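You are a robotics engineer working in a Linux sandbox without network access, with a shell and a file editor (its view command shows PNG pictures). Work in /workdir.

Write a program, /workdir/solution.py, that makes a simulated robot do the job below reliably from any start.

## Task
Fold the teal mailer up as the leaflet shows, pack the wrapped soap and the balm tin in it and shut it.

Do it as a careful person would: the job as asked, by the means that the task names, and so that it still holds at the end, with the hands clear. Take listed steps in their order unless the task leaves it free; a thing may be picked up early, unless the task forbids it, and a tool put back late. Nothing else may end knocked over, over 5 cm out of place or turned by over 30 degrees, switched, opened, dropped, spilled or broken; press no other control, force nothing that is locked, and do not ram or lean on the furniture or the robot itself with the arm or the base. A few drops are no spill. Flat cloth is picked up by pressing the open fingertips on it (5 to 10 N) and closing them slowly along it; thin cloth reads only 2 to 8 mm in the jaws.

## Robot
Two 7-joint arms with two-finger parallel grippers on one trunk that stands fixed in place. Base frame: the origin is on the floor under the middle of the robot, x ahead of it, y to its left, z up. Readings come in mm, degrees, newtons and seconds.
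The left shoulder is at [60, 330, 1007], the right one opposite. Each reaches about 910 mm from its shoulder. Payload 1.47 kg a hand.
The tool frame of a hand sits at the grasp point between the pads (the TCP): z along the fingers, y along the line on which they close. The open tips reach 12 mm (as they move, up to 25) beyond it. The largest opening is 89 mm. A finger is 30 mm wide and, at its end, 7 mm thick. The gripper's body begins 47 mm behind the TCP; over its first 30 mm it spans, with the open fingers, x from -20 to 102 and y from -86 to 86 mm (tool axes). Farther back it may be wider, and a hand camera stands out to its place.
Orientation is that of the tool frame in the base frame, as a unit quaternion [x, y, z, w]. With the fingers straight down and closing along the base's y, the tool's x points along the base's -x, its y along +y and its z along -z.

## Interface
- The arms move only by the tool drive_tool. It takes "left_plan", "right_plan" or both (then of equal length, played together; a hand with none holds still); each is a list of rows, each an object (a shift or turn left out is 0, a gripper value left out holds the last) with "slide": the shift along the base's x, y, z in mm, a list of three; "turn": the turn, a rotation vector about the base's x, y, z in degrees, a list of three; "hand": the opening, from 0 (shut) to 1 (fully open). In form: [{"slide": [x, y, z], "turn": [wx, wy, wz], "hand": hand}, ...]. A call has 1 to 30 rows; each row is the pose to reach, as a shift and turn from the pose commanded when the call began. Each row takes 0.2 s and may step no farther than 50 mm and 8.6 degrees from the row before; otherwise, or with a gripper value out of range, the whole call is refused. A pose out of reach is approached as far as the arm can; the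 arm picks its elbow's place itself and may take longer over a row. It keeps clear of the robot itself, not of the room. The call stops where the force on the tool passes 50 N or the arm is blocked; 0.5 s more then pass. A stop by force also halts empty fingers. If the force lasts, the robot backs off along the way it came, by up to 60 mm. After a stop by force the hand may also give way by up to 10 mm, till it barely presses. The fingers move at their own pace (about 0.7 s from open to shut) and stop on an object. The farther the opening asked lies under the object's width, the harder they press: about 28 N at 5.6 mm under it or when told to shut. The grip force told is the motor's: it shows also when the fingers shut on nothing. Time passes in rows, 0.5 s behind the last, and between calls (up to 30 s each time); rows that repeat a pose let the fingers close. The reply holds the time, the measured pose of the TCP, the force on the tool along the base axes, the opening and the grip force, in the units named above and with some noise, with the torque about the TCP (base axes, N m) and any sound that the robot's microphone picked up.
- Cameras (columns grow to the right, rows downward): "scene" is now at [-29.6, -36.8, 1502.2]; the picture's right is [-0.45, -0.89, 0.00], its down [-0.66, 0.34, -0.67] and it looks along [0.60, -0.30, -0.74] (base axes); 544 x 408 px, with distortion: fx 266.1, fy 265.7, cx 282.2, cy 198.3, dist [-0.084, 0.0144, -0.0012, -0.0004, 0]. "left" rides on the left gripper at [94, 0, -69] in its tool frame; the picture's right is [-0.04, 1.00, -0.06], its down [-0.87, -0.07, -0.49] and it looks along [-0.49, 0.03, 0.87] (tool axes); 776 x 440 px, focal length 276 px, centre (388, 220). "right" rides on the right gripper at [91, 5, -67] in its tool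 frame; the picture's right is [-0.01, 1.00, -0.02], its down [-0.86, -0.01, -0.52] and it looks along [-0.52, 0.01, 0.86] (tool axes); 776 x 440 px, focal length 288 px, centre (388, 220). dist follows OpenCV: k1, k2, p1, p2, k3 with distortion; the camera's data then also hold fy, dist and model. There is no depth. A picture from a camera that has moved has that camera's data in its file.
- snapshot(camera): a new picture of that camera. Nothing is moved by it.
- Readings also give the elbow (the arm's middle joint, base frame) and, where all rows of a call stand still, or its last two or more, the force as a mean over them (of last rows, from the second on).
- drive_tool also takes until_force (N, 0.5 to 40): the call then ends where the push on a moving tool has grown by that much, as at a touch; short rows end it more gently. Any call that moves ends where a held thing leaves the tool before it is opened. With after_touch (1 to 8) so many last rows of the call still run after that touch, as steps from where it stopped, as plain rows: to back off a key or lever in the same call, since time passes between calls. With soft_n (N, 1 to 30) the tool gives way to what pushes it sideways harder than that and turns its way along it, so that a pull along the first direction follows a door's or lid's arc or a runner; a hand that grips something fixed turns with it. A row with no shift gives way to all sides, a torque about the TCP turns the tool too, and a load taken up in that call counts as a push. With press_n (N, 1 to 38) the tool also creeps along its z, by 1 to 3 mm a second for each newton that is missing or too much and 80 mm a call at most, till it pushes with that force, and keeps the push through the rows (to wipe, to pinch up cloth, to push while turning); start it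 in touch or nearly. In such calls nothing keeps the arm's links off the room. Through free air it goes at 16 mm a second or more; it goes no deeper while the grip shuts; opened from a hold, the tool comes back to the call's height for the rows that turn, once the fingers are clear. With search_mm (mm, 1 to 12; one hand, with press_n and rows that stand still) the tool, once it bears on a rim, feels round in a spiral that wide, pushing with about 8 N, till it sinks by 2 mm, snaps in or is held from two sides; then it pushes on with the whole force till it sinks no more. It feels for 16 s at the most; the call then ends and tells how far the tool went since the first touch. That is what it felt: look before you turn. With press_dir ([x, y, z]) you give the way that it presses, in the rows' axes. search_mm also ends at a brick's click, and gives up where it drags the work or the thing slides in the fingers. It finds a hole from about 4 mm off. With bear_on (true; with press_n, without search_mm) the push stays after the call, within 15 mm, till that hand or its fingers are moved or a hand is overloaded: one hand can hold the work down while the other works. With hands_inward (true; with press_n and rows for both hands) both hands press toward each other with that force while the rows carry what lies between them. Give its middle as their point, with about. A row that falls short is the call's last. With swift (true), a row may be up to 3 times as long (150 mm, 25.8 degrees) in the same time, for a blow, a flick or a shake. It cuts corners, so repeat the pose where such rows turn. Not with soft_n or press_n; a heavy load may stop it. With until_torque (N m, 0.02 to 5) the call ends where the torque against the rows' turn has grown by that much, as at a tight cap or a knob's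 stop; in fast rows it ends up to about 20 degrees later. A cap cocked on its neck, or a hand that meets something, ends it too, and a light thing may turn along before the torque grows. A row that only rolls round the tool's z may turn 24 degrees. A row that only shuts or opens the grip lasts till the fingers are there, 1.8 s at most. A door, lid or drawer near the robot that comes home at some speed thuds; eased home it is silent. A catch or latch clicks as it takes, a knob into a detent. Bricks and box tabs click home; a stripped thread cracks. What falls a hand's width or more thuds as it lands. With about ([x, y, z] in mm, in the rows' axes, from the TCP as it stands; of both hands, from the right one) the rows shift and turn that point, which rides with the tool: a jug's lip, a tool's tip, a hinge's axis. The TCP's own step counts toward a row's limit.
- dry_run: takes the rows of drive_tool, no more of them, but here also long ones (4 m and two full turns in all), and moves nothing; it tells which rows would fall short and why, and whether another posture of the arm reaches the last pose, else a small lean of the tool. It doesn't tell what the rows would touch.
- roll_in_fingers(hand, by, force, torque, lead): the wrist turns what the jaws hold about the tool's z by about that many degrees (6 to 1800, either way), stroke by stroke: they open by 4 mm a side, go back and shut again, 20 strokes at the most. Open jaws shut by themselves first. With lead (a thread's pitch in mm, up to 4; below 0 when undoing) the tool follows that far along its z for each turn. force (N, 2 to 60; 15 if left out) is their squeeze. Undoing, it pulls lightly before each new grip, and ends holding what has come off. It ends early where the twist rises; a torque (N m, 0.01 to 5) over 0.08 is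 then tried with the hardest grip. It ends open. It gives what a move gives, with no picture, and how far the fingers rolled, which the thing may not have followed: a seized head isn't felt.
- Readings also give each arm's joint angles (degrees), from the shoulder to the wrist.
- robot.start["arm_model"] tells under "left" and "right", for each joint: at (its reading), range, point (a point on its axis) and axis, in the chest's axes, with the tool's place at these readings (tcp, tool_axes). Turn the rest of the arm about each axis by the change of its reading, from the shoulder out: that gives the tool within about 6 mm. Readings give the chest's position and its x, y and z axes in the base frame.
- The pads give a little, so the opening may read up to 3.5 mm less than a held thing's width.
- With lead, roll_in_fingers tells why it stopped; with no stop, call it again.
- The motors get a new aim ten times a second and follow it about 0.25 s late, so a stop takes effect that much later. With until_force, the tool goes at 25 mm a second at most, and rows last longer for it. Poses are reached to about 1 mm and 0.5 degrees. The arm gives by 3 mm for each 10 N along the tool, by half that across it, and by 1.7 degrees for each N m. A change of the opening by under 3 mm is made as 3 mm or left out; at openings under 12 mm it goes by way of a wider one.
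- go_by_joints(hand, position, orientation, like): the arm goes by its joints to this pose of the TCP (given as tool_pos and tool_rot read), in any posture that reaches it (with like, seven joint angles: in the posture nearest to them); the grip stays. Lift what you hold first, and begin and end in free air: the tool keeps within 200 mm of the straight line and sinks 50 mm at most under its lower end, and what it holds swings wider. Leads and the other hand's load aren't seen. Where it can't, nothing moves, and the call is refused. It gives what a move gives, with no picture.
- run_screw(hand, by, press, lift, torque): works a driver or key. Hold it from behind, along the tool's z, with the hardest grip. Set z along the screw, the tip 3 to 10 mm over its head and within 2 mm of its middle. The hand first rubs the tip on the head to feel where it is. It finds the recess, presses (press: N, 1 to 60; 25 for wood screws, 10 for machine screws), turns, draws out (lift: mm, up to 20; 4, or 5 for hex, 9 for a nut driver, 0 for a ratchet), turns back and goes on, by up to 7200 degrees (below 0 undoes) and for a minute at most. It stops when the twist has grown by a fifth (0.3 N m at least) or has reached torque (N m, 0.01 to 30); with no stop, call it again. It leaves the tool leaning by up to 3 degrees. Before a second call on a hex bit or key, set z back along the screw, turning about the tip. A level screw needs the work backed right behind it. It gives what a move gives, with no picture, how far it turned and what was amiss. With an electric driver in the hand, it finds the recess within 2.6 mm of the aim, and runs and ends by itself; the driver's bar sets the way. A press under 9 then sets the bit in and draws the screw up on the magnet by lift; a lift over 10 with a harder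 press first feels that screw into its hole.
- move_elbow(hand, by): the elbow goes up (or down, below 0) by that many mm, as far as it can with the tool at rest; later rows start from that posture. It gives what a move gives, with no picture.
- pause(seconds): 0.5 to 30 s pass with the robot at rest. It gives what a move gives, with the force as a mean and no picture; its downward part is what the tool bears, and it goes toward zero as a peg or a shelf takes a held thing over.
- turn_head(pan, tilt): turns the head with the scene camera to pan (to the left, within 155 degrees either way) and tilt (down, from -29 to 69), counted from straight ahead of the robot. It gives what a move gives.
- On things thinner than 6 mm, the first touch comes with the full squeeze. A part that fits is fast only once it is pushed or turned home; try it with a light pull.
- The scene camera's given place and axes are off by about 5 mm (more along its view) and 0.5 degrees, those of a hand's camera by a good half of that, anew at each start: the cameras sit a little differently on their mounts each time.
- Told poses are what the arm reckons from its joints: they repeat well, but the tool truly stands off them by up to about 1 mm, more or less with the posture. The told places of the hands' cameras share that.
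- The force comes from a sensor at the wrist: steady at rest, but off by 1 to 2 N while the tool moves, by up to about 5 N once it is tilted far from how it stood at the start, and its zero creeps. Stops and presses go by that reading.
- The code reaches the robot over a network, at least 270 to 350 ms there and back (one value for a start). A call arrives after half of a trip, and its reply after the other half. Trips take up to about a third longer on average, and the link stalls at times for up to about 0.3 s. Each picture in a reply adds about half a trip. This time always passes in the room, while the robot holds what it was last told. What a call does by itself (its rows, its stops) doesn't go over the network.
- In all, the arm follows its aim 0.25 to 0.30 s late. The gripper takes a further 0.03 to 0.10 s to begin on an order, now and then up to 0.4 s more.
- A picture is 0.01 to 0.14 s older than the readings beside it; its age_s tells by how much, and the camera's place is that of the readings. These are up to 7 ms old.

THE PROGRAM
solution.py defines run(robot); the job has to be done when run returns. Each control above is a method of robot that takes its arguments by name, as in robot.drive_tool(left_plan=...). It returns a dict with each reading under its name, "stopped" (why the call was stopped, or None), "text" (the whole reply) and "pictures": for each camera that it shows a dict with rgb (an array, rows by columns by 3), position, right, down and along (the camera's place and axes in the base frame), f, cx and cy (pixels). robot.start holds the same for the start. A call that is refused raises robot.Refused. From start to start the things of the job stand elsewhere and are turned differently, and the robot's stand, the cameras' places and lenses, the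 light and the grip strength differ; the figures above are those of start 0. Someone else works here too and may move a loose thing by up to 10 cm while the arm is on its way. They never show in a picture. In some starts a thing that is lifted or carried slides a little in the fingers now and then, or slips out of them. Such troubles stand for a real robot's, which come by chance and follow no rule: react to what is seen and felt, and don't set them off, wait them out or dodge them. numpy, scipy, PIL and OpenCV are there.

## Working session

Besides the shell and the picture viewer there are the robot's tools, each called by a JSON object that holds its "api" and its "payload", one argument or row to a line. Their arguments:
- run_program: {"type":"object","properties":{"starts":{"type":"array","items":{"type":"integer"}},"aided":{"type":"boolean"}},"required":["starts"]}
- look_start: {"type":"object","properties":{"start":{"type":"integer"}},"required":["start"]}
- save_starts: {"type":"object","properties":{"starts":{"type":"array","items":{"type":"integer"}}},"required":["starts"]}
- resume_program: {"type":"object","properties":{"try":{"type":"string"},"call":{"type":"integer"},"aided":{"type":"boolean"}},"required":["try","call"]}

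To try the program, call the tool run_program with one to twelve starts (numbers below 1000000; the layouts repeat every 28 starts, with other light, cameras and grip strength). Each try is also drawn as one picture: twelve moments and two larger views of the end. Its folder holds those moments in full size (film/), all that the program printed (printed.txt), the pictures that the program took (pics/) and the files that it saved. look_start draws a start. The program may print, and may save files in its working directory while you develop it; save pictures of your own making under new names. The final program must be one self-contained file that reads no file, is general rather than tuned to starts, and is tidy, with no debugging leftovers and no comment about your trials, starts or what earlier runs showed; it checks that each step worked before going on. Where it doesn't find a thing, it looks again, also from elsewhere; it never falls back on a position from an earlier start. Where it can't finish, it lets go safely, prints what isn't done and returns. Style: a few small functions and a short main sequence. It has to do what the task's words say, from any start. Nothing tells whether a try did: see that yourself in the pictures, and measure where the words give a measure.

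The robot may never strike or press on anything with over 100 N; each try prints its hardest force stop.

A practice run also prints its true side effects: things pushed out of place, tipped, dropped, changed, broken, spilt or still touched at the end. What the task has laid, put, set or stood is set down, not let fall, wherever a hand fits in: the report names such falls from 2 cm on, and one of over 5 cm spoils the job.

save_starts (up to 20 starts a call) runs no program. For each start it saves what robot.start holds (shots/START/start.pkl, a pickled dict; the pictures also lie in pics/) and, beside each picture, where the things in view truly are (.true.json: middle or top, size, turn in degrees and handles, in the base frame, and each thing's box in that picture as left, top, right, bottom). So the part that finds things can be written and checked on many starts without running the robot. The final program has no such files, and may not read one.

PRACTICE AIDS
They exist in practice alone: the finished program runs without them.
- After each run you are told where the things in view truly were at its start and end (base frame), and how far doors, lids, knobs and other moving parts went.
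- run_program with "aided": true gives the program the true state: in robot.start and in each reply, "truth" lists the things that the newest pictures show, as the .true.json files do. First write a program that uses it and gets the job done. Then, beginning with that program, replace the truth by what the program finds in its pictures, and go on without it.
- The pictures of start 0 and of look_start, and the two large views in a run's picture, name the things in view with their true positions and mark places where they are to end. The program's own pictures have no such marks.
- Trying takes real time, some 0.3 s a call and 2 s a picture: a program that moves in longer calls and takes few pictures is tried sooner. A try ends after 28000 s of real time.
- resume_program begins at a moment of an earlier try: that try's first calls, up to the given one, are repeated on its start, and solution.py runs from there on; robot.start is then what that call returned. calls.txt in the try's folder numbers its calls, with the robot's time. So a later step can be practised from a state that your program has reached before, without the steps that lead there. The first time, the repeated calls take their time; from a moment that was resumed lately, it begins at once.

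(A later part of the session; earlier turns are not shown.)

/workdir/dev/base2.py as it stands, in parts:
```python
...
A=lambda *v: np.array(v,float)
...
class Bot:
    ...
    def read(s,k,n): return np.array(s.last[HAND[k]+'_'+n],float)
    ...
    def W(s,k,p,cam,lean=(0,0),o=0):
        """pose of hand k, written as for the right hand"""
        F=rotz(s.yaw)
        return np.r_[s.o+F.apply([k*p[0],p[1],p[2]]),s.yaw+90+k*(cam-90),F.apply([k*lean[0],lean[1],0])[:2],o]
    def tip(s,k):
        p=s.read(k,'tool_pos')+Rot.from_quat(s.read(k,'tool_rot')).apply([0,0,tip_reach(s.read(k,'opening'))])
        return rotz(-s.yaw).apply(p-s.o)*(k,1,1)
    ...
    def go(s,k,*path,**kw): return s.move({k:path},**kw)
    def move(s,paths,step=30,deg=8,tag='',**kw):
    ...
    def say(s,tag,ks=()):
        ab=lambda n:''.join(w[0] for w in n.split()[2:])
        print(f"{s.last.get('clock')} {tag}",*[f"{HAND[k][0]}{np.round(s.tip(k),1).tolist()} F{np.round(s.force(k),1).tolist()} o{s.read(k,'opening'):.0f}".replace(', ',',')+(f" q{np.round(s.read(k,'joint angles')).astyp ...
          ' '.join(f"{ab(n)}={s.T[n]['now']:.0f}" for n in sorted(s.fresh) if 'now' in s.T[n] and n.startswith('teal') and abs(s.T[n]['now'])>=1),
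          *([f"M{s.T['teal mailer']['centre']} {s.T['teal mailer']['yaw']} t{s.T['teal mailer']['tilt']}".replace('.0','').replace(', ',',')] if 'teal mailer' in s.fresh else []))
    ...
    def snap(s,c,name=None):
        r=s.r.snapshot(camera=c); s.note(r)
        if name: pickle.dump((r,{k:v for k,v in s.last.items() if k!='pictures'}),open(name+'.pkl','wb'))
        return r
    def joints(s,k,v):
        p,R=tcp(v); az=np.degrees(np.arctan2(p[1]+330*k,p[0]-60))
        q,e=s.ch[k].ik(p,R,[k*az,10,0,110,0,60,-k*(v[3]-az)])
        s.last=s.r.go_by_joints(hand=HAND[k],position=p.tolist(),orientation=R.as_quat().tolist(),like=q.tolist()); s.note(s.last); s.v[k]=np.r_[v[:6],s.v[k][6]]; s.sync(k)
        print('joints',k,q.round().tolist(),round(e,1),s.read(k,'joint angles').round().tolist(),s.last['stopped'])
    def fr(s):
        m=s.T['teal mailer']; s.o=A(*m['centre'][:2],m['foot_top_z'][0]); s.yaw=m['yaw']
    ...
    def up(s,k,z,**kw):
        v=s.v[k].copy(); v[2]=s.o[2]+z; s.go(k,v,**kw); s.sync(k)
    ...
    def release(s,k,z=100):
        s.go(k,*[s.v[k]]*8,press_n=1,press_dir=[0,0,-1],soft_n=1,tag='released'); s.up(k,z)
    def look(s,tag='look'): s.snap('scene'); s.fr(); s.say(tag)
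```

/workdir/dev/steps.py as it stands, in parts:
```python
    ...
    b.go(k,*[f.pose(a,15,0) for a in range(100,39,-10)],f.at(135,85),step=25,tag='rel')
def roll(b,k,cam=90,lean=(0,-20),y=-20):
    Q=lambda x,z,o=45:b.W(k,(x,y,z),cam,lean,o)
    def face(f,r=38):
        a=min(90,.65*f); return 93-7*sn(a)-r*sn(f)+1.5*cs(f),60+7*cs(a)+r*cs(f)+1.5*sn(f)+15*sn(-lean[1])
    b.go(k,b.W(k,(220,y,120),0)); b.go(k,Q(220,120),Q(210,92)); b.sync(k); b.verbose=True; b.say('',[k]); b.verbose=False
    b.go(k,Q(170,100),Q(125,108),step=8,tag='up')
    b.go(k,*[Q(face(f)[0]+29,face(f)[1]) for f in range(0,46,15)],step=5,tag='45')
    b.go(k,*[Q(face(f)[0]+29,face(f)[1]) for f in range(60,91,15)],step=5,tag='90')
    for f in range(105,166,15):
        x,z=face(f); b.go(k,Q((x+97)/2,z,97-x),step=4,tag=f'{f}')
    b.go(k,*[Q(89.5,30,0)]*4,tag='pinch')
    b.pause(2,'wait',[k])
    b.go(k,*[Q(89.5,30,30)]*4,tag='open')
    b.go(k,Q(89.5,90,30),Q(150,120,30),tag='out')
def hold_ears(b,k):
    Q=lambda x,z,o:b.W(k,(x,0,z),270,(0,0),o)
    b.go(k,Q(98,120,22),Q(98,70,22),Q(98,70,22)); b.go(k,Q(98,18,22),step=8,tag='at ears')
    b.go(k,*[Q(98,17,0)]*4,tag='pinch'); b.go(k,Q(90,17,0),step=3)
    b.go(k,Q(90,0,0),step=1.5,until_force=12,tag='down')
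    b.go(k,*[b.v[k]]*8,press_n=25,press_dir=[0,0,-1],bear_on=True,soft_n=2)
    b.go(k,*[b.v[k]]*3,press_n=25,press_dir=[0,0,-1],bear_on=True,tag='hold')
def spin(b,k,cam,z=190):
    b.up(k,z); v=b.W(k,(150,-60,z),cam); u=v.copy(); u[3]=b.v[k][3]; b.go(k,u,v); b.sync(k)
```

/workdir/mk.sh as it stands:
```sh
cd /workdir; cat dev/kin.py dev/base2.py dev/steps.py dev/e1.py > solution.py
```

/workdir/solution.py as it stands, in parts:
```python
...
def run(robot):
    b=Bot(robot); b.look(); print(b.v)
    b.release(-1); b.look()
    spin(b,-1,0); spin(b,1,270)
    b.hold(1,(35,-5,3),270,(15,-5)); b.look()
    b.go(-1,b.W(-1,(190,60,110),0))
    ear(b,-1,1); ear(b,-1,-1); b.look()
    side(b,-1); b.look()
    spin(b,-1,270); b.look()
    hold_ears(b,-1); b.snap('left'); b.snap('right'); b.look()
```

View /tmp/lay.png

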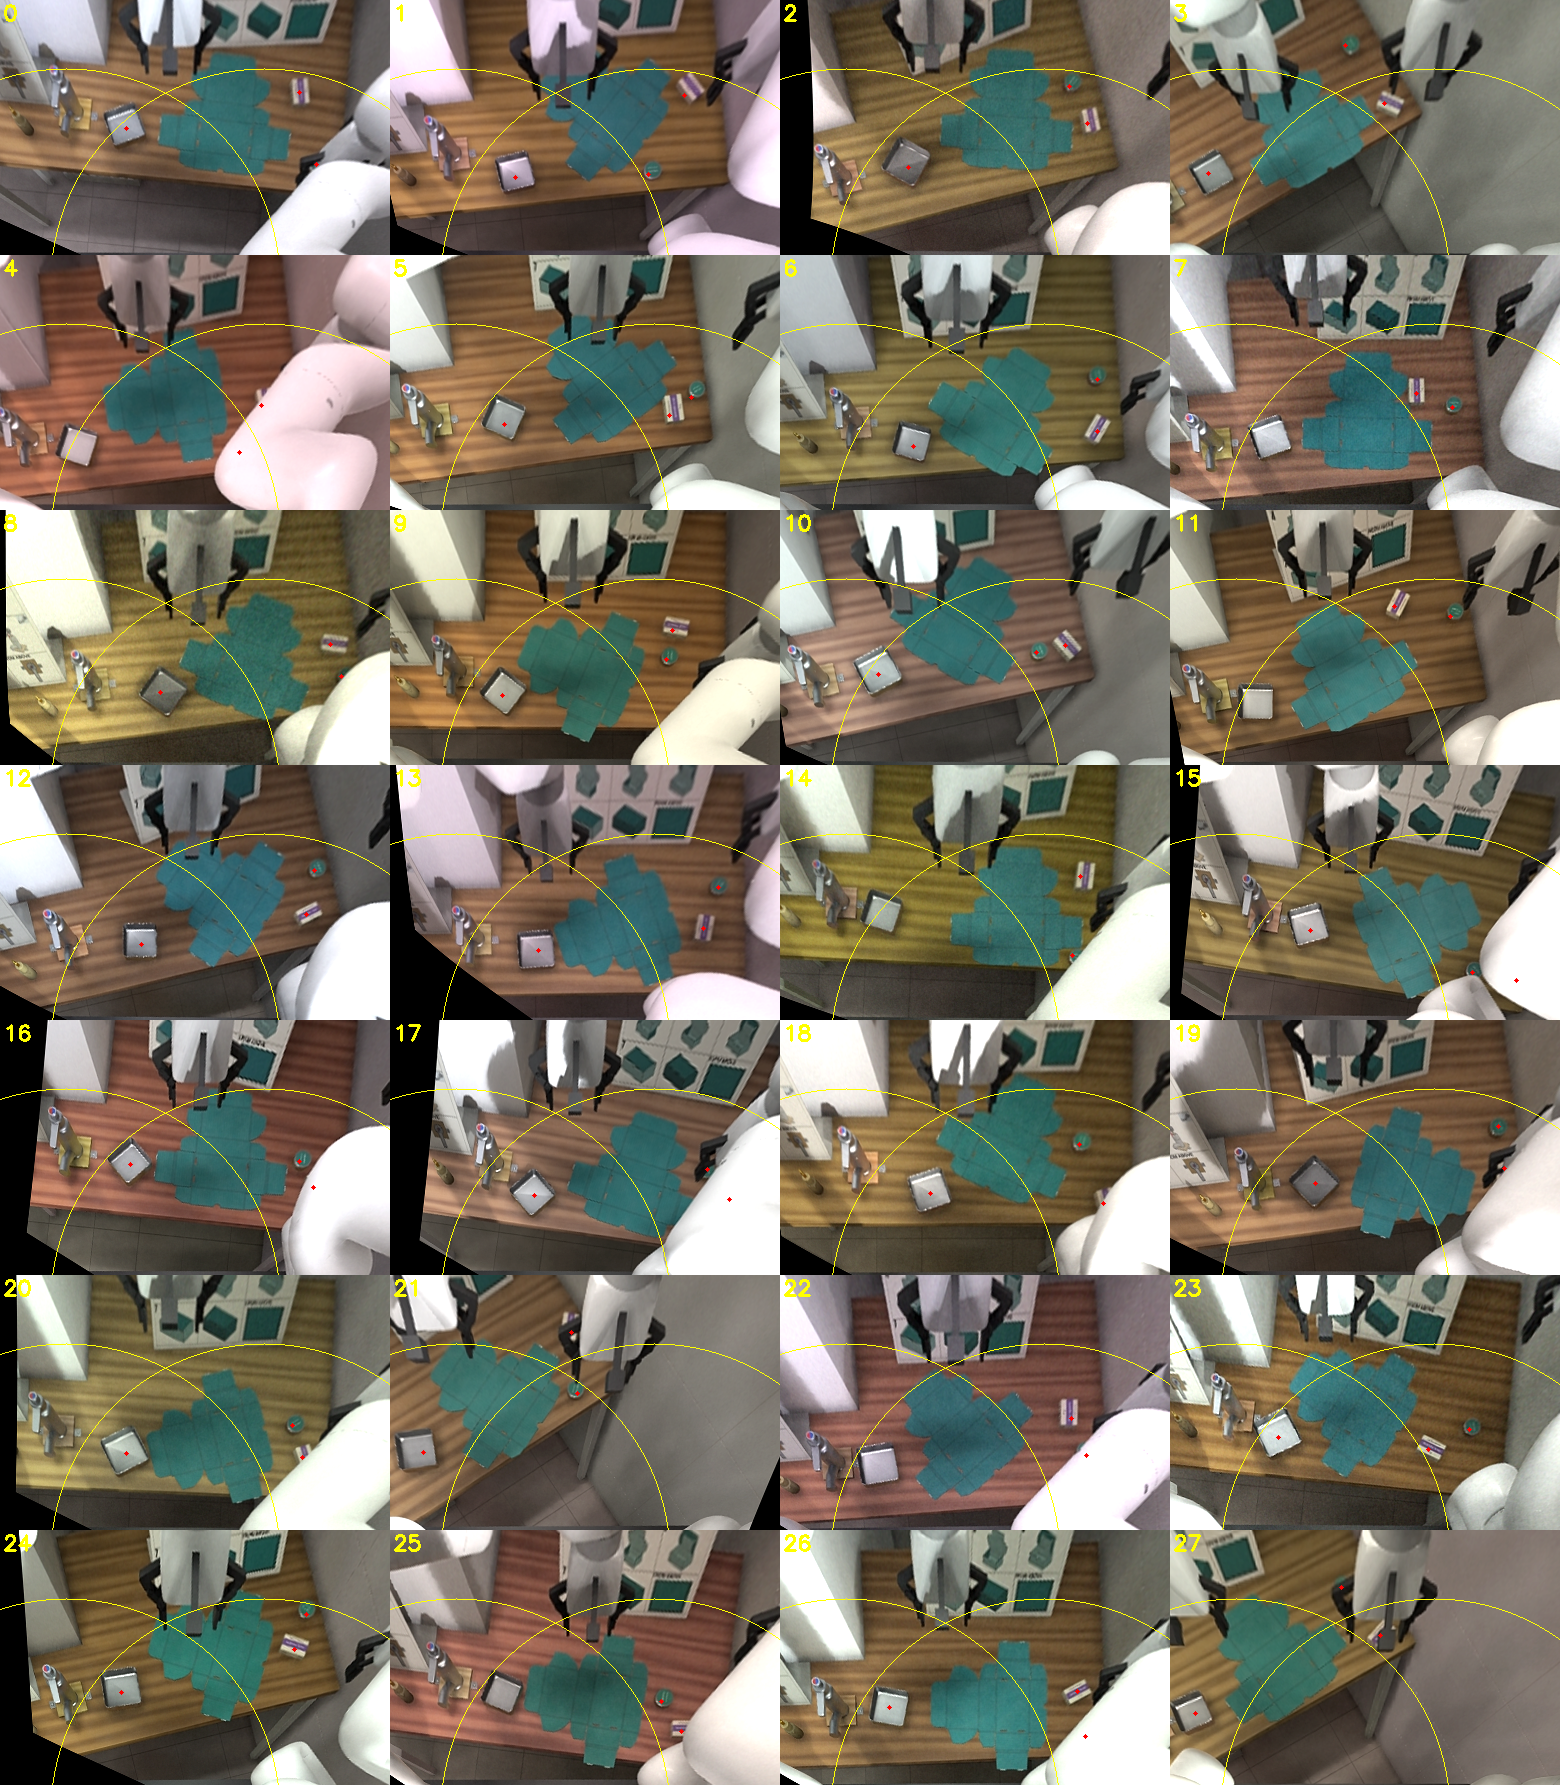

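```bash
cd /workdir && cp dev/e1.py dev/e_roll.py && cat > dev/e1.py <<'E'
def run(robot):
    b=Bot(robot); b.fr(); z=b.o[2]
    def rep(k,t): print(k,t,b.read(k,'joint angles').round().astype(int).tolist(),b.read(k,'elbow').round().astype(int).tolist(),b.last['clock'])
    b.joints(-1,A(420,150,z+250,-30,0,0,88))
    b.joints(1,A(490,-250,z+130,60,0,0,88)); rep(1,'j')
    for c in (100,120,130,140,150,160,170):
        b.go(1,A(490,-250,z+130,c,0,0,88)); rep(1,c)
        b.go(1,A(490,-250,z+50,c,0,0,88),A(490,-250,z+130,c,0,0,88),A(490,-250,z+50,c,0,0,88),step=10); rep(1,'   low')
    b.go(1,A(490,-250,z+130,60,0,0,88)); rep(1,'back')
    b.go(1,A(490,-400,z+200,0,0,0,88)); rep(1,'back')
    b.go(-1,A(490,-90,z+130,-120,0,0,88)); rep(-1,'j')
    for c in (-170,-190,-200,-210,-218):
        b.go(-1,A(490,-90,z+130,c,0,0,88)); rep(-1,c)
        b.go(-1,A(490,-90,z+50,c,0,0,88),A(490,-90,z+130,c,0,0,88),A(490,-90,z+50,c,0,0,88),step=10); rep(-1,'   low')
E
sh mk.sh
```

```text
(no output)
```

{"api": "run_program", "payload": {
  "starts": [8],
  "aided": true
}}

```text
start 8: the program ran to its end; ended at 106 s after 29 calls; force stops 0; side effects: none; picture: runs/039_start8/film.png
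truly, at the start (base frame, mm): teal mailer middle [453.0, -254.0, 748.0], turned -112.0 degrees; wrapped soap middle [553.0, -550.0, 756.0], turned -98.0 degrees; teal mailer inside top [457.0, -255.0, 750.0], turned -112.0 degrees; balm tin middle [446.0, -587.0, 756.0], turned 76.0 degrees; teal mailer right inner wall middle [384.0, -428.0, 748.0], turned to 0.0 degrees (shut 90.0, open 0.0); teal mailer right wall top middle [396.0, -398.0, 748.0], turned to 0.0 degrees (shut 90.0, open 0.0); teal mailer right outer wall middle [408.0, -368.0, 748.0], turned to -0.0 degrees (shut 90.0, open 0.0); teal mailer right back ear middle [490.0, -392.0, 748.0], turned to 0.0 degrees (shut 90.0, open 0.0); teal mailer right front ear middle [332.0, -329.0, 748.0], turned to -0.0 degrees (shut 90.0, open 0.0); teal mailer right lid wing middle [574.0, -413.0, 748.0], turned to 0.0 degrees (shut 90.0, open 0.0); teal mailer left front ear middle [417.0, -116.0, 748.0], turned to -0.0 degrees (shut 90.0, open 0.0); scrap tin middle [391.0, 16.0, 761.0], turned -36.0 degrees; teal mailer left wall top middle [511.0, -109.0, 748.0], turned to 0.0 degrees (shut 90.0, open 0.0); teal mailer left outer wall middle [499.0, -139.0, 748.0], turned to -0.0 degrees (shut 90.0, open 0.0); teal mailer left inner wall middle [523.0, -79.0, 748.0], turned to 0.0 degrees (shut 90.0, open 0.0); teal mailer front wall middle [374.0, -222.0, 748.0], turned to 0.0 degrees (shut 90.0, open 0.0)
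truly, at the end (base frame, mm): teal mailer middle [453.0, -254.0, 748.0], turned -112.0 degrees; wrapped soap middle [553.0, -550.0, 756.0], turned -98.0 degrees; teal mailer inside top [457.0, -255.0, 750.0], turned -112.0 degrees; balm tin middle [446.0, -587.0, 756.0], turned 76.0 degrees; teal mailer left wall top middle [511.0, -109.0, 748.0], turned to 0.0 degrees (shut 90.0, open 0.0); teal mailer left inner wall middle [523.0, -79.0, 748.0], turned to 0.0 degrees (shut 90.0, open 0.0); teal mailer left outer wall middle [499.0, -139.0, 748.0], turned to -0.0 degrees (shut 90.0, open 0.0); teal mailer left front ear middle [417.0, -116.0, 748.0], turned to -0.0 degrees (shut 90.0, open 0.0); teal mailer left back ear middle [575.0, -178.0, 748.0], turned to 0.0 degrees (shut 90.0, open 0.0); scrap tin middle [391.0, 16.0, 761.0], turned -36.0 degrees; teal mailer front wall middle [374.0, -222.0, 748.0], turned to 0.0 degrees (shut 90.0, open 0.0); teal mailer back wall middle [533.0, -285.0, 748.0], turned to -0.0 degrees (shut 90.0, open 0.0); teal mailer right back ear middle [490.0, -392.0, 748.0], turned to 0.0 degrees (shut 90.0, open 0.0); teal mailer left lid wing middle [651.0, -221.0, 748.0], turned to 0.0 degrees (shut 90.0, open 0.0); teal mailer right lid wing middle [574.0, -413.0, 748.0], turned to 0.0 degrees (shut 90.0, open 0.0); teal mailer right outer wall middle [408.0, -368.0, 748.0], turned to -0.0 degrees (shut 90.0, open 0.0)
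truly, parts that move: teal mailer right inner wall turns from 90 (shut) to 0 (open) degrees: 0 at the start, 0 to 0 on the way, 0 at the end; teal mailer right wall top turns from 90 (shut) to 0 (open) degrees: 0 at the start, 0 to 0 on the way, 0 at the end; teal mailer right outer wall turns from 90 (shut) to 0 (open) degrees: -0 at the start, -0 to -0 on the way, -0 at the end; teal mailer right back ear turns from 90 (shut) to 0 (open) degrees: 0 at the start, 0 to 0 on the way, 0 at the end; teal mailer right front ear turns from 90 (shut) to 0 (open) degrees: -0 at the start, -0 to -0 on the way, -0 at the end; teal mailer right lid wing turns from 90 (shut) to 0 (open) degrees: 0 at the start, 0 to 0 on the way, 0 at the end; teal mailer left front ear turns from 90 (shut) to 0 (open) degrees: -0 at the start, -0 to -0 on the way, -0 at the end; teal mailer left wall top turns from 90 (shut) to 0 (open) degrees: 0 at the start, 0 to 0 on the way, 0 at the end
joints -1 [27.0, -14.0, -0.0, 125.0, -0.0, 69.0, -3.0] 0.0 [26.0, -14.0, 1.0, 125.0, 0.0, 69.0, -4.0] None
joints 1 [11.0, -0.0, -0.0, 131.0, 0.0, 49.0, -49.0] 0.0 [-5.0, -0.0, 16.0, 131.0, 0.0, 50.0, -50.0] None
1 j [-5, 0, 16, 131, 0, 50, -50] [110, -320, 1300] 8.3
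1 100 [-5, 0, 15, 131, 0, 49, -89] [109, -320, 1300] 10.3
1    low [-4, 9, 14, 135, -4, 36, -86] [158, -324, 1288] 16.0
1 120 [-6, 0, 16, 131, 0, 49, -110] [109, -320, 1300] 17.5
1    low [-5, 9, 15, 135, -4, 36, -106] [158, -324, 1288] 23.2
1 130 [-6, -1, 16, 132, 0, 49, -120] [108, -320, 1301] 24.7
1    low [-5, 9, 15, 135, -4, 36, -116] [158, -325, 1288] 30.5
1 140 [-6, 0, 16, 131, 0, 49, -129] [110, -320, 1300] 32.2
1    low [-5, 10, 15, 135, -4, 36, -126] [159, -325, 1288] 37.9
1 150 [-6, 0, 16, 131, 0, 49, -139] [110, -320, 1300] 39.4
1    low [-5, 10, 16, 135, -4, 36, -136] [159, -325, 1288] 45.1
1 160 [-6, -1, 17, 131, 0, 49, -149] [108, -320, 1301] 46.6
1    low [-6, 9, 16, 135, -4, 36, -146] [159, -325, 1288] 52.4
1 170 [-7, 0, 17, 131, 1, 49, -160] [109, -320, 1300] 54.0
1    low [-6, 10, 16, 135, -4, 36, -156] [159, -326, 1288] 59.6
1 back [-1, 0, 12, 131, 0, 49, -49] [110, -320, 1300] 63.4
1 back [-12, -6, 3, 125, 0, 61, -9] [82, -332, 1304] 65.9
-1 j [34, 30, 13, 90, -7, 61, -72] [211, 214, 1236] 69.1
-1 -170 [27, 31, 22, 90, -12, 61, -119] [222, 226, 1234] 71.7
-1    low [28, 37, 19, 94, -15, 51, -117] [241, 212, 1212] 77.3
-1 -190 [24, 31, 25, 90, -14, 61, -137] [227, 231, 1233] 78.8
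-1    low [26, 38, 22, 94, -17, 52, -136] [246, 217, 1210] 84.6
-1 -200 [23, 32, 27, 90, -15, 62, -147] [229, 232, 1232] 86.1
-1    low [24, 38, 26, 94, -19, 52, -144] [251, 222, 1208] 91.7
-1 -210 [22, 32, 28, 90, -16, 62, -156] [230, 234, 1231] 93.3
-1    low [23, 38, 27, 94, -20, 52, -153] [253, 224, 1207] 99.0
-1 -218 [20, 33, 31, 90, -18, 63, -163] [236, 237, 1229] 100.6
-1    low [22, 39, 28, 94, -21, 53, -161] [255, 225, 1206] 106.3
```

```bash
cd /workdir
sed -i 's/v=b.W(k,(150,-60,z),cam)/v=b.W(k,(130,0,z),cam)/; s/def spin(b,k,cam,z=190)/def spin(b,k,cam,z=165)/' dev/steps.py && cp dev/e_roll.py dev/e1.py && sed -i 's/; print(b.v)//' dev/e1.py && sh mk.sh
```

```text
(no output)
```

{"api": "resume_program", "payload": {
  "try": "036_start16",
  "call": 127,
  "aided": true
}}

```text
start 16: the program ran to its end; ended at 378 s after 31 calls; force stops 1, the hardest at 56 N; side effects: scrap tin is still touched; gift box is still touched; picture: runs/040_start16/film.png
truly, at the start (base frame, mm): teal mailer middle [493.0, -183.0, 734.0], turned -96.0 degrees; wrapped soap middle [441.0, -495.0, 742.0], turned 11.0 degrees; teal mailer inside top [497.0, -184.0, 736.0], turned -96.0 degrees; balm tin middle [528.0, -449.0, 742.0], turned -9.0 degrees; teal mailer left front ear middle [422.0, -60.0, 734.0], turned to -0.0 degrees (shut 90.0, open 0.0); teal mailer left outer wall middle [507.0, -61.0, 734.0], turned to -0.0 degrees (shut 90.0, open 0.0); teal mailer left wall top middle [510.0, -28.0, 734.0], turned to 0.0 degrees (shut 90.0, open 0.0); teal mailer left inner wall middle [514.0, 4.0, 734.0], turned to 0.0 degrees (shut 90.0, open 0.0); teal mailer front wall middle [408.0, -174.0, 734.0], turned to 0.0 degrees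 (shut 90.0, open 0.0); teal mailer left back ear middle [590.0, -78.0, 734.0], turned to 0.0 degrees (shut 90.0, open 0.0); teal mailer back wall middle [579.0, -193.0, 734.0], turned to -0.0 degrees (shut 90.0, open 0.0); scrap tin middle [518.0, 116.0, 746.0], turned -140.0 degrees; teal mailer right inner wall middle [473.0, -370.0, 734.0], turned to 0.0 degrees (shut 90.0, open 0.0); teal mailer right front ear middle [396.0, -288.0, 734.0], turned to -0.0 degrees (shut 90.0, open 0.0); teal mailer left lid wing middle [675.0, -99.0, 734.0], turned to 0.0 degrees (shut 90.0, open 0.0); teal mailer right outer wall middle [480.0, -305.0, 734.0], turned to -0.0 degrees (shut 90.0, open 0.0)
truly, at the end (base frame, mm): teal mailer middle [472.0, -172.0, 734.0], turned -99.0 degrees; wrapped soap middle [441.0, -495.0, 742.0], turned 11.0 degrees; teal mailer inside top [476.0, -173.0, 736.0], turned -99.0 degrees; balm tin middle [528.0, -449.0, 742.0], turned -9.0 degrees; teal mailer right front ear middle [420.0, -259.0, 767.0], turned to 81.3 degrees (shut 90.0, open 0.0); teal mailer right back ear middle [496.0, -272.0, 767.0], turned to 79.5 degrees (shut 90.0, open 0.0); teal mailer left inner wall middle [501.0, 13.0, 734.0], turned to 0.0 degrees (shut 90.0, open 0.0); scrap tin middle [518.0, 117.0, 746.0], turned -140.0 degrees; teal mailer right outer wall middle [454.0, -284.0, 757.0], turned to 48.8 degrees (shut 90.0, open 0.0); teal mailer front wall middle [410.0, -163.0, 763.0], turned to 79.2 degrees (shut 90.0, open 0.0); teal mailer back wall middle [534.0, -182.0, 763.0], turned to 76.5 degrees (shut 90.0, open 0.0); teal mailer right wall top middle [451.0, -305.0, 782.0], turned to 11.2 degrees (shut 90.0, open 0.0); teal mailer left wall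 top middle [496.0, -18.0, 734.0], turned to -0.0 degrees (shut 90.0, open 0.0); teal mailer right inner wall middle [449.0, -320.0, 810.0], turned to 1.4 degrees (shut 90.0, open 0.0); teal mailer left outer wall middle [491.0, -51.0, 734.0], turned to 0.0 degrees (shut 90.0, open 0.0); teal mailer lid middle [549.0, -185.0, 846.0], turned to 4.7 degrees (shut 90.0, open 0.0)
truly, parts that move: teal mailer left front ear turns from 90 (shut) to 0 (open) degrees: -0 at the start, -0.8 to 140.7 on the way, 82.2 at the end; teal mailer left outer wall turns from 90 (shut) to 0 (open) degrees: -0 at the start, -0 to -0 on the way, 0 at the end; teal mailer left wall top turns from 90 (shut) to 0 (open) degrees: 0 at the start, 0 to 0 on the way, -0 at the end; teal mailer left inner wall turns from 90 (shut) to 0 (open) degrees: 0 at the start, 0 to 0 on the way, 0 at the end; teal mailer front wall turns from 90 (shut) to 0 (open) degrees: 0 at the start, 0 to 87.5 on the way, 79.2 at the end; teal mailer left back ear turns from 90 (shut) to 0 (open) degrees: 0 at the start, -0.9 to 134.2 on the way, 78.5 at the end; teal mailer back wall turns from 90 (shut) to 0 (open) degrees: -0 at the start, -0 to 88.6 on the way, 76.5 at the end; teal mailer right inner wall turns from 90 (shut) to 0 (open) degrees: 0 at the start, 0 to 1.4 on the way, 1.4 at the end
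297.2 look bw=76 fw=78 l=5 rbe=80 rfe=81 riw=1 rwt=11 M[478,-177,734] -98 t0
300.1 released l[37.4,-5.9,5.3] F[-0.0,-0.3,1.8] o0 bw=76 fw=78 l=5 rbe=79 rfe=81 riw=1 rwt=11 M[473,-173,734] -98 t0
301.7 look bw=76 fw=78 l=5 riw=1 rlw=1 row=51 rwt=11 tf=1 M[473,-173,734] -98 t0
335.0 hold r[35.0,-4.3,2.8] F[0.4,-0.6,34.0] o0 bw=76 fw=83 l=5 rbe=79 rfe=81 riw=1 rlw=1 row=50 rwt=11 tf=1 M[472,-172,734] -99 t0
335.0 look bw=76 fw=83 l=5 rbe=79 rfe=81 riw=1 rlw=1 row=50 rwt=11 tf=1 M[472,-172,734] -99 t0
340.9 behind l[137.2,90.2,23.7] F[-0.2,0.0,0.3] o0 q[13,40,30,109,74,-3,52] bw=76 fw=83 lbe=2 rbe=79 rfe=81 riw=1 row=50 rwt=11 M[472,-172,734] -99 t0
344.1 90 l[104.7,24.6,24.4] F[0.7,-0.0,0.3] o0 bw=89 fw=83 lbe=91 rbe=85 rfe=81 row=49 rwt=11 M[472,-172,734] -99 t0
347.0 80 l[79.1,25.6,24.9] F[0.4,-0.1,0.6] o0 bw=80 fw=83 lbe=128 rbe=80 rfe=81 row=49 rwt=11 M[472,-172,734] -99 t0
348.2 75 l[74.6,28.0,24.8] F[0.8,0.1,-0.4] o0 bw=77 fw=83 lbe=134 rbe=80 rfe=81 row=49 rwt=11 M[472,-172,734] -99 t0
354.0 held l[73.9,28.1,25.1] F[0.0,-0.6,0.6] o0 bw=77 fw=82 lbe=134 rbe=80 rfe=81 row=49 rwt=11 M[472,-172,734] -99 t0
356.4 rel l[175.0,9.4,70.3] F[-0.0,-0.2,0.3] o0 bw=76 fw=82 lbe=78 rbe=80 rfe=81 row=49 rwt=11 M[472,-172,734] -99 t0
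359.1 behind l[135.7,-90.3,23.6] F[-0.5,0.1,0.4] o0 q[28,19,15,131,19,24,105] bw=76 fw=82 l=5 rbe=80 rfe=81 riw=1 row=49 rwt=11 M[472,-172,734] -99 t0
362.5 90 l[104.3,-25.9,25.2] F[1.4,0.3,0.6] o0 bw=76 fw=88 lbe=78 lfe=92 rbe=80 rfe=84 riw=1 row=49 rwt=11 M[472,-172,734] -99 t0
364.5 80 l[79.4,-26.0,25.3] F[0.5,0.7,0.4] o0 bw=76 fw=82 lbe=78 lfe=133 rbe=80 rfe=81 riw=1 row=49 rwt=11 M[472,-172,734] -99 t0
365.7 75 l[74.3,-29.5,24.9] F[0.4,0.7,0.3] o0 bw=76 fw=80 lbe=78 lfe=141 rbe=80 rfe=81 riw=1 row=49 rwt=11 M[472,-172,734] -99 t0
371.5 held l[74.4,-29.5,25.0] F[0.5,0.5,0.5] o0 bw=76 fw=80 lbe=78 lfe=140 rbe=80 rfe=81 riw=1 row=49 rwt=11 M[472,-173,734] -99 t0
374.0 rel l[174.3,-10.3,70.9] F[-0.5,0.2,0.4] o0 bw=76 fw=79 lbe=78 lfe=82 rbe=80 rfe=81 riw=1 row=49 rwt=11 M[472,-173,734] -99 t0
374.0 look bw=76 fw=79 lbe=78 lfe=82 rbe=80 rfe=81 riw=1 row=49 rwt=11 M[472,-173,734] -99 t0
   ! stopped in row 8 (left hand): the force on the tool passed its limit at 56 N (the readings are from after the stop); the commanded pose is now the measured one
377.8 EXIT l[237.6,-0.4,27.0] F[0.4,0.0,2.6] o0 q[29,25,2,116,-2,39,113] bw=76 fw=79 l=5 rbe=80 rfe=81 riw=1 row=49 rwt=11 M[472,-172,734] -99 t0
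```

```bash
cd /workdir && tail -5 runs/040_start16/calls.txt && python3 - <<'E'
import re
s=open('/workdir/dev/steps.py').read()
s=s.replace("def roll(b,k,cam=90,lean=(0,-20),y=-20):","def roll(b,k,cam=270,lean=(0,0),y=0):")
s=s.replace("b.go(k,b.W(k,(220,y,120),0)); b.go(k,Q(220,120),Q(210,92))","b.up(k,135); b.go(k,Q(210,135),Q(210,92))")
open('/workdir/dev/steps.py','w').write(s)
E
cat > dev/e1.py <<'E'
def run(robot):
    b=Bot(robot); b.look()
    spin(b,-1,270); b.release(1); b.go(1,b.W(1,(120,0,140),270)); b.look()
    hold_ears(b,-1); b.snap('left'); b.snap('right'); b.look()
    roll(b,1); b.snap('right'); b.look()
E
sh mk.sh
```

```text
154 371.5 s pause
155 374.0 s drive_tool
156 374.3 s snapshot
157 375.5 s drive_tool
158 377.8 s drive_tool
```

{"api": "resume_program", "payload": {
  "try": "040_start16",
  "call": 156,
  "aided": true
}}

```text
start 16: the program ran to its end; ended at 411 s after 20 calls; force stops 0; side effects: gift box left front ear is still touched; gift box left dust is still touched; gift box left back ear is still touched; picture: runs/041_start16/film.png
truly, at the start (base frame, mm): teal mailer middle [493.0, -183.0, 734.0], turned -96.0 degrees; wrapped soap middle [441.0, -495.0, 742.0], turned 11.0 degrees; teal mailer inside top [497.0, -184.0, 736.0], turned -96.0 degrees; balm tin middle [528.0, -449.0, 742.0], turned -9.0 degrees; teal mailer left front ear middle [422.0, -60.0, 734.0], turned to -0.0 degrees (shut 90.0, open 0.0); teal mailer left outer wall middle [507.0, -61.0, 734.0], turned to -0.0 degrees (shut 90.0, open 0.0); teal mailer left wall top middle [510.0, -28.0, 734.0], turned to 0.0 degrees (shut 90.0, open 0.0); teal mailer left inner wall middle [514.0, 4.0, 734.0], turned to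 0.0 degrees (shut 90.0, open 0.0); teal mailer front wall middle [408.0, -174.0, 734.0], turned to 0.0 degrees (shut 90.0, open 0.0); teal mailer left back ear middle [590.0, -78.0, 734.0], turned to 0.0 degrees (shut 90.0, open 0.0); teal mailer back wall middle [579.0, -193.0, 734.0], turned to -0.0 degrees (shut 90.0, open 0.0); scrap tin middle [518.0, 116.0, 746.0], turned -140.0 degrees; teal mailer right inner wall middle [473.0, -370.0, 734.0], turned to 0.0 degrees (shut 90.0, open 0.0); teal mailer right front ear middle [396.0, -288.0, 734.0], turned to -0.0 degrees (shut 90.0, open 0.0); teal mailer left lid wing middle [675.0, -99.0, 734.0], turned to 0.0 degrees (shut 90.0, open 0.0); teal mailer right outer wall middle [480.0, -305.0, 734.0], turned to -0.0 degrees (shut 90.0, open 0.0)
truly, at the end (base frame, mm): teal mailer middle [468.0, -174.0, 734.0], turned -99.0 degrees; wrapped soap middle [441.0, -495.0, 742.0], turned 11.0 degrees; teal mailer inside top [472.0, -175.0, 736.0], turned -99.0 degrees; balm tin middle [528.0, -449.0, 742.0], turned -9.0 degrees; teal mailer left back ear middle [514.0, -90.0, 763.0], turned to 90.3 degrees (shut 90.0, open 0.0); teal mailer left front ear middle [452.0, -81.0, 761.0], turned to 90.2 degrees (shut 90.0, open 0.0); teal mailer left outer wall middle [488.0, -53.0, 734.0], turned to 0.1 degrees (shut 90.0, open 0.0); teal mailer left wall top middle [493.0, -20.0, 734.0], turned to -0.0 degrees (shut 90.0, open 0.0); teal mailer right lid wing middle [508.0, -285.0, 849.0], turned to 1.4 degrees (shut 90.0, open 0.0); teal mailer right inner wall middle [445.0, -324.0, 808.0], turned to 1.3 degrees (shut 90.0, open 0.0); teal mailer left inner wall middle [498.0, 12.0, 734.0], turned to 0.0 degrees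 (shut 90.0, open 0.0); teal mailer left lid wing middle [541.0, -81.0, 849.0], turned to -0.0 degrees (shut 90.0, open 0.0); teal mailer back wall middle [525.0, -183.0, 764.0], turned to 88.8 degrees (shut 90.0, open 0.0); teal mailer front wall middle [414.0, -165.0, 764.0], turned to 92.3 degrees (shut 90.0, open 0.0); teal mailer right wall top middle [447.0, -308.0, 780.0], turned to 11.2 degrees (shut 90.0, open 0.0); teal mailer lid middle [525.0, -183.0, 848.0], turned to 1.6 degrees (shut 90.0, open 0.0)
truly, parts that move: teal mailer left front ear turns from 90 (shut) to 0 (open) degrees: -0 at the start, -0.8 to 140.7 on the way, 90.2 at the end; teal mailer left outer wall turns from 90 (shut) to 0 (open) degrees: -0 at the start, -0 to 0.1 on the way, 0.1 at the end; teal mailer left wall top turns from 90 (shut) to 0 (open) degrees: 0 at the start, 0 to 0 on the way, -0 at the end; teal mailer left inner wall turns from 90 (shut) to 0 (open) degrees: 0 at the start, 0 to 0 on the way, 0 at the end; teal mailer front wall turns from 90 (shut) to 0 (open) degrees: 0 at the start, 0 to 92.4 on the way, 92.3 at the end; teal mailer left back ear turns from 90 (shut) to 0 (open) degrees: 0 at the start, -0.9 to 134.2 on the way, 90.3 at the end; teal mailer back wall turns from 90 (shut) to 0 (open) degrees: -0 at the start, -0 to 88.8 on the way, 88.8 at the end; teal mailer right inner wall turns from 90 (shut) to 0 (open) degrees: 0 at the start, 0 to 1.4 on the way, 1.3 at the end
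374.3 look bw=76 fw=79 lbe=78 lfe=82 rbe=80 rfe=81 riw=1 row=49 rwt=11 M[472,-173,734] -99 t0
388.0 released r[37.3,-8.7,3.9] F[0.6,0.5,1.1] o0 bw=76 fw=79 lbe=78 lfe=82 l=5 rbe=80 rfe=81 riw=1 rlw=1 row=49 rwt=11 M[467,-173,734] -99 t0
391.5 look bw=76 lbe=78 lfe=82 l=5 rbe=80 rfe=81 riw=1 rlw=1 row=49 rwt=11 tf=1 M[467,-173,734] -99 t0
396.0 at ears l[98.3,0.5,17.3] F[-0.1,0.1,0.5] o22 bw=76 fw=79 lbe=78 lfe=82 rbe=80 riw=1 rlw=1 rwt=11 M[467,-173,734] -99 t0
397.6 pinch l[95.9,0.5,18.7] F[-2.1,0.0,3.9] o4 bw=75 fw=78 lbe=86 lfe=86 rbe=79 riw=1 rlw=1 rwt=11 M[467,-170,734] -100 t0
402.3 down l[89.3,2.8,6.9] F[3.9,-1.7,12.9] o4 bw=87 fw=91 lbe=92 lfe=92 l=4 riw=1 rlw=1 rwt=11 M[468,-172,734] -99 t0
406.2 hold l[89.5,2.9,5.8] F[2.3,-2.2,25.1] o3 bw=89 fw=92 lbe=92 lfe=92 l=2 riw=1 rlw=1 rwt=11 M[468,-172,734] -99 t0
406.2 look bw=89 fw=92 lbe=92 lfe=92 l=2 riw=1 rlw=1 rwt=11 M[468,-172,734] -99 t0
   ! the right forearm leant on something, up to 27 N | stopped in row 3 (right hand): the arm was blocked (forearm on something outside); the commanded pose is now the measured one
410.6 EXIT r[151.5,2.4,135.4] F[1.1,0.2,-1.1] o45 q[64,-20,-61,140,-23,53,-152] bw=89 fw=92 lbe=90 lfe=90 l=2 riw=1 rlw=1 rwt=11 M[468,-174,734] -99 t0
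```

```bash
cd /workdir && tail -5 runs/041_start16/calls.txt && python3 - <<'E'
s=open('/workdir/dev/steps.py').read()
s=s.replace("b.up(k,135); b.go(k,Q(210,135),Q(210,92))","b.up(k,125); b.go(k,Q(185,125,0),Q(185,90,0))")
s=s.replace("b.go(k,Q(170,100),Q(125,108),step=8,tag='up')","b.go(k,Q(150,100,0),Q(120,106,0),Q(125,108),Q(125,108),step=8,tag='up')")
open('/workdir/dev/steps.py','w').write(s)
E
cat > dev/e1.py <<'E'
def run(robot):
    b=Bot(robot); b.look(); b.v[-1][6]=0
    k=-1
    b.go(k,*[b.v[k]]*8,press_n=1,press_dir=[0,0,-1],soft_n=1,tag='released')
    p=b.tip(k); b.yaw=-112; b.o[0]+=15
    b.move({k:[b.W(k,p,270)],1:[b.W(1,(120,0,140),270)]},step=4,deg=2,tag='turned')
    b.go(k,*[b.v[k]]*8,press_n=25,press_dir=[0,0,-1],bear_on=True,soft_n=2)
    b.go(k,*[b.v[k]]*3,press_n=25,press_dir=[0,0,-1],bear_on=True,tag='hold'); b.look()
    b.verbose=True; b.say('',[1,-1]); b.verbose=False
    roll(b,1); b.snap('right'); b.look()
E
sh mk.sh
```

```text
172 406.4 s snapshot
173 406.9 s snapshot
174 407.3 s snapshot
175 408.5 s drive_tool
176 410.6 s drive_tool
```

{"api": "resume_program", "payload": {
  "try": "041_start16",
  "call": 174,
  "aided": true
}}

```text
start 16: the program ran to its end; ended at 421 s after 8 calls; force stops 0; side effects: gift box left front ear is still touched; gift box lid is still touched; gift box left dust is still touched; gift box left back ear is still touched; picture: runs/042_start16/film.png
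truly, at the start (base frame, mm): teal mailer middle [493.0, -183.0, 734.0], turned -96.0 degrees; wrapped soap middle [441.0, -495.0, 742.0], turned 11.0 degrees; teal mailer inside top [497.0, -184.0, 736.0], turned -96.0 degrees; balm tin middle [528.0, -449.0, 742.0], turned -9.0 degrees; teal mailer left front ear middle [422.0, -60.0, 734.0], turned to -0.0 degrees (shut 90.0, open 0.0); teal mailer left outer wall middle [507.0, -61.0, 734.0], turned to -0.0 degrees (shut 90.0, open 0.0); teal mailer left wall top middle [510.0, -28.0, 734.0], turned to 0.0 degrees (shut 90.0, open 0.0); teal mailer left inner wall middle [514.0, 4.0, 734.0], turned to 0.0 degrees (shut 90.0, open 0.0); teal mailer front wall middle [408.0, -174.0, 734.0], turned to 0.0 degrees (shut 90.0, open 0.0); teal mailer left back ear middle [590.0, -78.0, 734.0], turned to 0.0 degrees (shut 90.0, open 0.0); teal mailer back wall middle [579.0, -193.0, 734.0], turned to -0.0 degrees (shut 90.0, open 0.0); scrap tin middle [518.0, 116.0, 746.0], turned -140.0 degrees; teal mailer right inner wall middle [473.0, -370.0, 734.0], turned to 0.0 degrees (shut 90.0, open 0.0); teal mailer right front ear middle [396.0, -288.0, 734.0], turned to -0.0 degrees (shut 90.0, open 0.0); teal mailer left lid wing middle [675.0, -99.0, 734.0], turned to 0.0 degrees (shut 90.0, open 0.0); teal mailer right outer wall middle [480.0, -305.0, 734.0], turned to -0.0 degrees (shut 90.0, open 0.0)
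truly, at the end (base frame, mm): teal mailer middle [483.0, -172.0, 734.0], turned -112.0 degrees; wrapped soap middle [441.0, -495.0, 742.0], turned 11.0 degrees; teal mailer inside top [487.0, -173.0, 736.0], turned -112.0 degrees; balm tin middle [528.0, -449.0, 742.0], turned -9.0 degrees; teal mailer left back ear middle [547.0, -100.0, 763.0], turned to 90.0 degrees (shut 90.0, open 0.0); teal mailer left front ear middle [489.0, -77.0, 761.0], turned to 89.9 degrees (shut 90.0, open 0.0); teal mailer left outer wall middle [530.0, -58.0, 734.0], turned to 0.1 degrees (shut 90.0, open 0.0); teal mailer left wall top middle [542.0, -27.0, 734.0], turned to -0.0 degrees (shut 90.0, open 0.0); teal mailer right inner wall middle [425.0, -312.0, 808.0], turned to 1.3 degrees (shut 90.0, open 0.0); teal mailer right lid wing middle [495.0, -289.0, 849.0], turned to 1.4 degrees (shut 90.0, open 0.0); teal mailer right wall top middle [432.0, -297.0, 780.0], turned to 11.2 degrees (shut 90.0, open 0.0); teal mailer left inner wall middle [555.0, 2.0, 734.0], turned to 0.0 degrees (shut 90.0, open 0.0); teal mailer left lid wing middle [575.0, -97.0, 849.0], turned to -0.2 degrees (shut 90.0, open 0.0); teal mailer back wall middle [535.0, -193.0, 764.0], turned to 89.8 degrees (shut 90.0, open 0.0); teal mailer front wall middle [432.0, -151.0, 764.0], turned to 92.4 degrees (shut 90.0, open 0.0); teal mailer right outer wall middle [440.0, -277.0, 756.0], turned to 46.8 degrees (shut 90.0, open 0.0)
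truly, parts that move: teal mailer left front ear turns from 90 (shut) to 0 (open) degrees: -0 at the start, -0 to 92.4 on the way, 89.9 at the end; teal mailer left outer wall turns from 90 (shut) to 0 (open) degrees: -0 at the start, -0 to 0.1 on the way, 0.1 at the end; teal mailer left wall top turns from 90 (shut) to 0 (open) degrees: 0 at the start, 0 to 0 on the way, -0 at the end; teal mailer left inner wall turns from 90 (shut) to 0 (open) degrees: 0 at the start, 0 to 0 on the way, 0 at the end; teal mailer front wall turns from 90 (shut) to 0 (open) degrees: 0 at the start, 0 to 92.4 on the way, 92.4 at the end; teal mailer left back ear turns from 90 (shut) to 0 (open) degrees: 0 at the start, 0 to 92.3 on the way, 90 at the end; teal mailer back wall turns from 90 (shut) to 0 (open) degrees: -0 at the start, -0 to 89.8 on the way, 89.8 at the end; teal mailer right inner wall turns from 90 (shut) to 0 (open) degrees: 0 at the start, 0 to 1.4 on the way, 1.3 at the end
407.3 look bw=89 fw=92 lbe=92 lfe=92 l=2 riw=1 rlw=1 rwt=11 M[468,-172,734] -99 t0
410.4 released l[92.5,-2.3,5.4] F[-0.2,0.3,1.0] o3 bw=89 fw=92 lbe=90 lfe=90 l=1 riw=1 rlw=1 rwt=11 M[465,-169,734] -99 t0
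413.0 turned l[92.6,-2.2,5.3] F[-0.4,0.3,0.6] o3 r[120.1,0.2,140.0] F[0.3,0.3,-0.6] o0 bw=89 fw=92 lbe=90 lfe=90 l=1 riw=1 rlw=1 rwt=11 M[481,-169,734] -112 t0
416.9 hold l[90.5,1.7,4.5] F[1.3,-1.7,26.0] o3 bw=90 fw=92 lbe=90 lfe=90 riw=1 rlw=1 rwt=11 tf=1 M[483,-172,734] -112 t0
416.9 look bw=90 fw=92 lbe=90 lfe=90 riw=1 rlw=1 rwt=11 tf=1 M[483,-172,734] -112 t0
416.9  r[120.2,-0.3,140.0] F[0.7,0.4,-0.5] o0 q[67,-22,-58,141,-23,54,-133] l[90.5,1.7,4.5] F[1.3,-1.7,26.0] o3 q[11,53,42,88,-40,55,-137] bw=90 fw=92 lbe=90 lfe=90 riw=1 rlw=1 rwt=11 tf=1 M[483,-172,734] -112 t0
   ! the right forearm leant on something, up to 19 N | stopped in row 3 (right hand): the arm was blocked; the commanded pose is now the measured one
420.5 EXIT r[145.6,-0.5,123.9] F[0.9,0.8,-0.4] o0 q[60,-21,-56,144,-23,50,-137] bw=90 fw=92 lbe=90 lfe=90 riw=1 rlw=1 row=47 rwt=11 M[483,-172,734] -112 t0
```

```bash
cd /workdir
tail -4 runs/042_start16/calls.txt; sed -i 's/u\[3\]=b.v\[k\]\[3\]; b.go(k,u,v); b.sync(k)/u[3]=b.v[k][3]; b.go(k,u); b.joints(k,v)/' dev/steps.py
cat > dev/e1.py <<'E'
def run(robot):
    b=Bot(robot); b.look(); b.v[-1][6]=0
    b.joints(1,b.W(1,(120,0,150),270))
    roll(b,1); b.snap('right'); b.look()
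E
sh mk.sh
```

```text
179 416.9 s drive_tool
180 417.1 s snapshot
181 418.3 s drive_tool
182 420.5 s drive_tool
```

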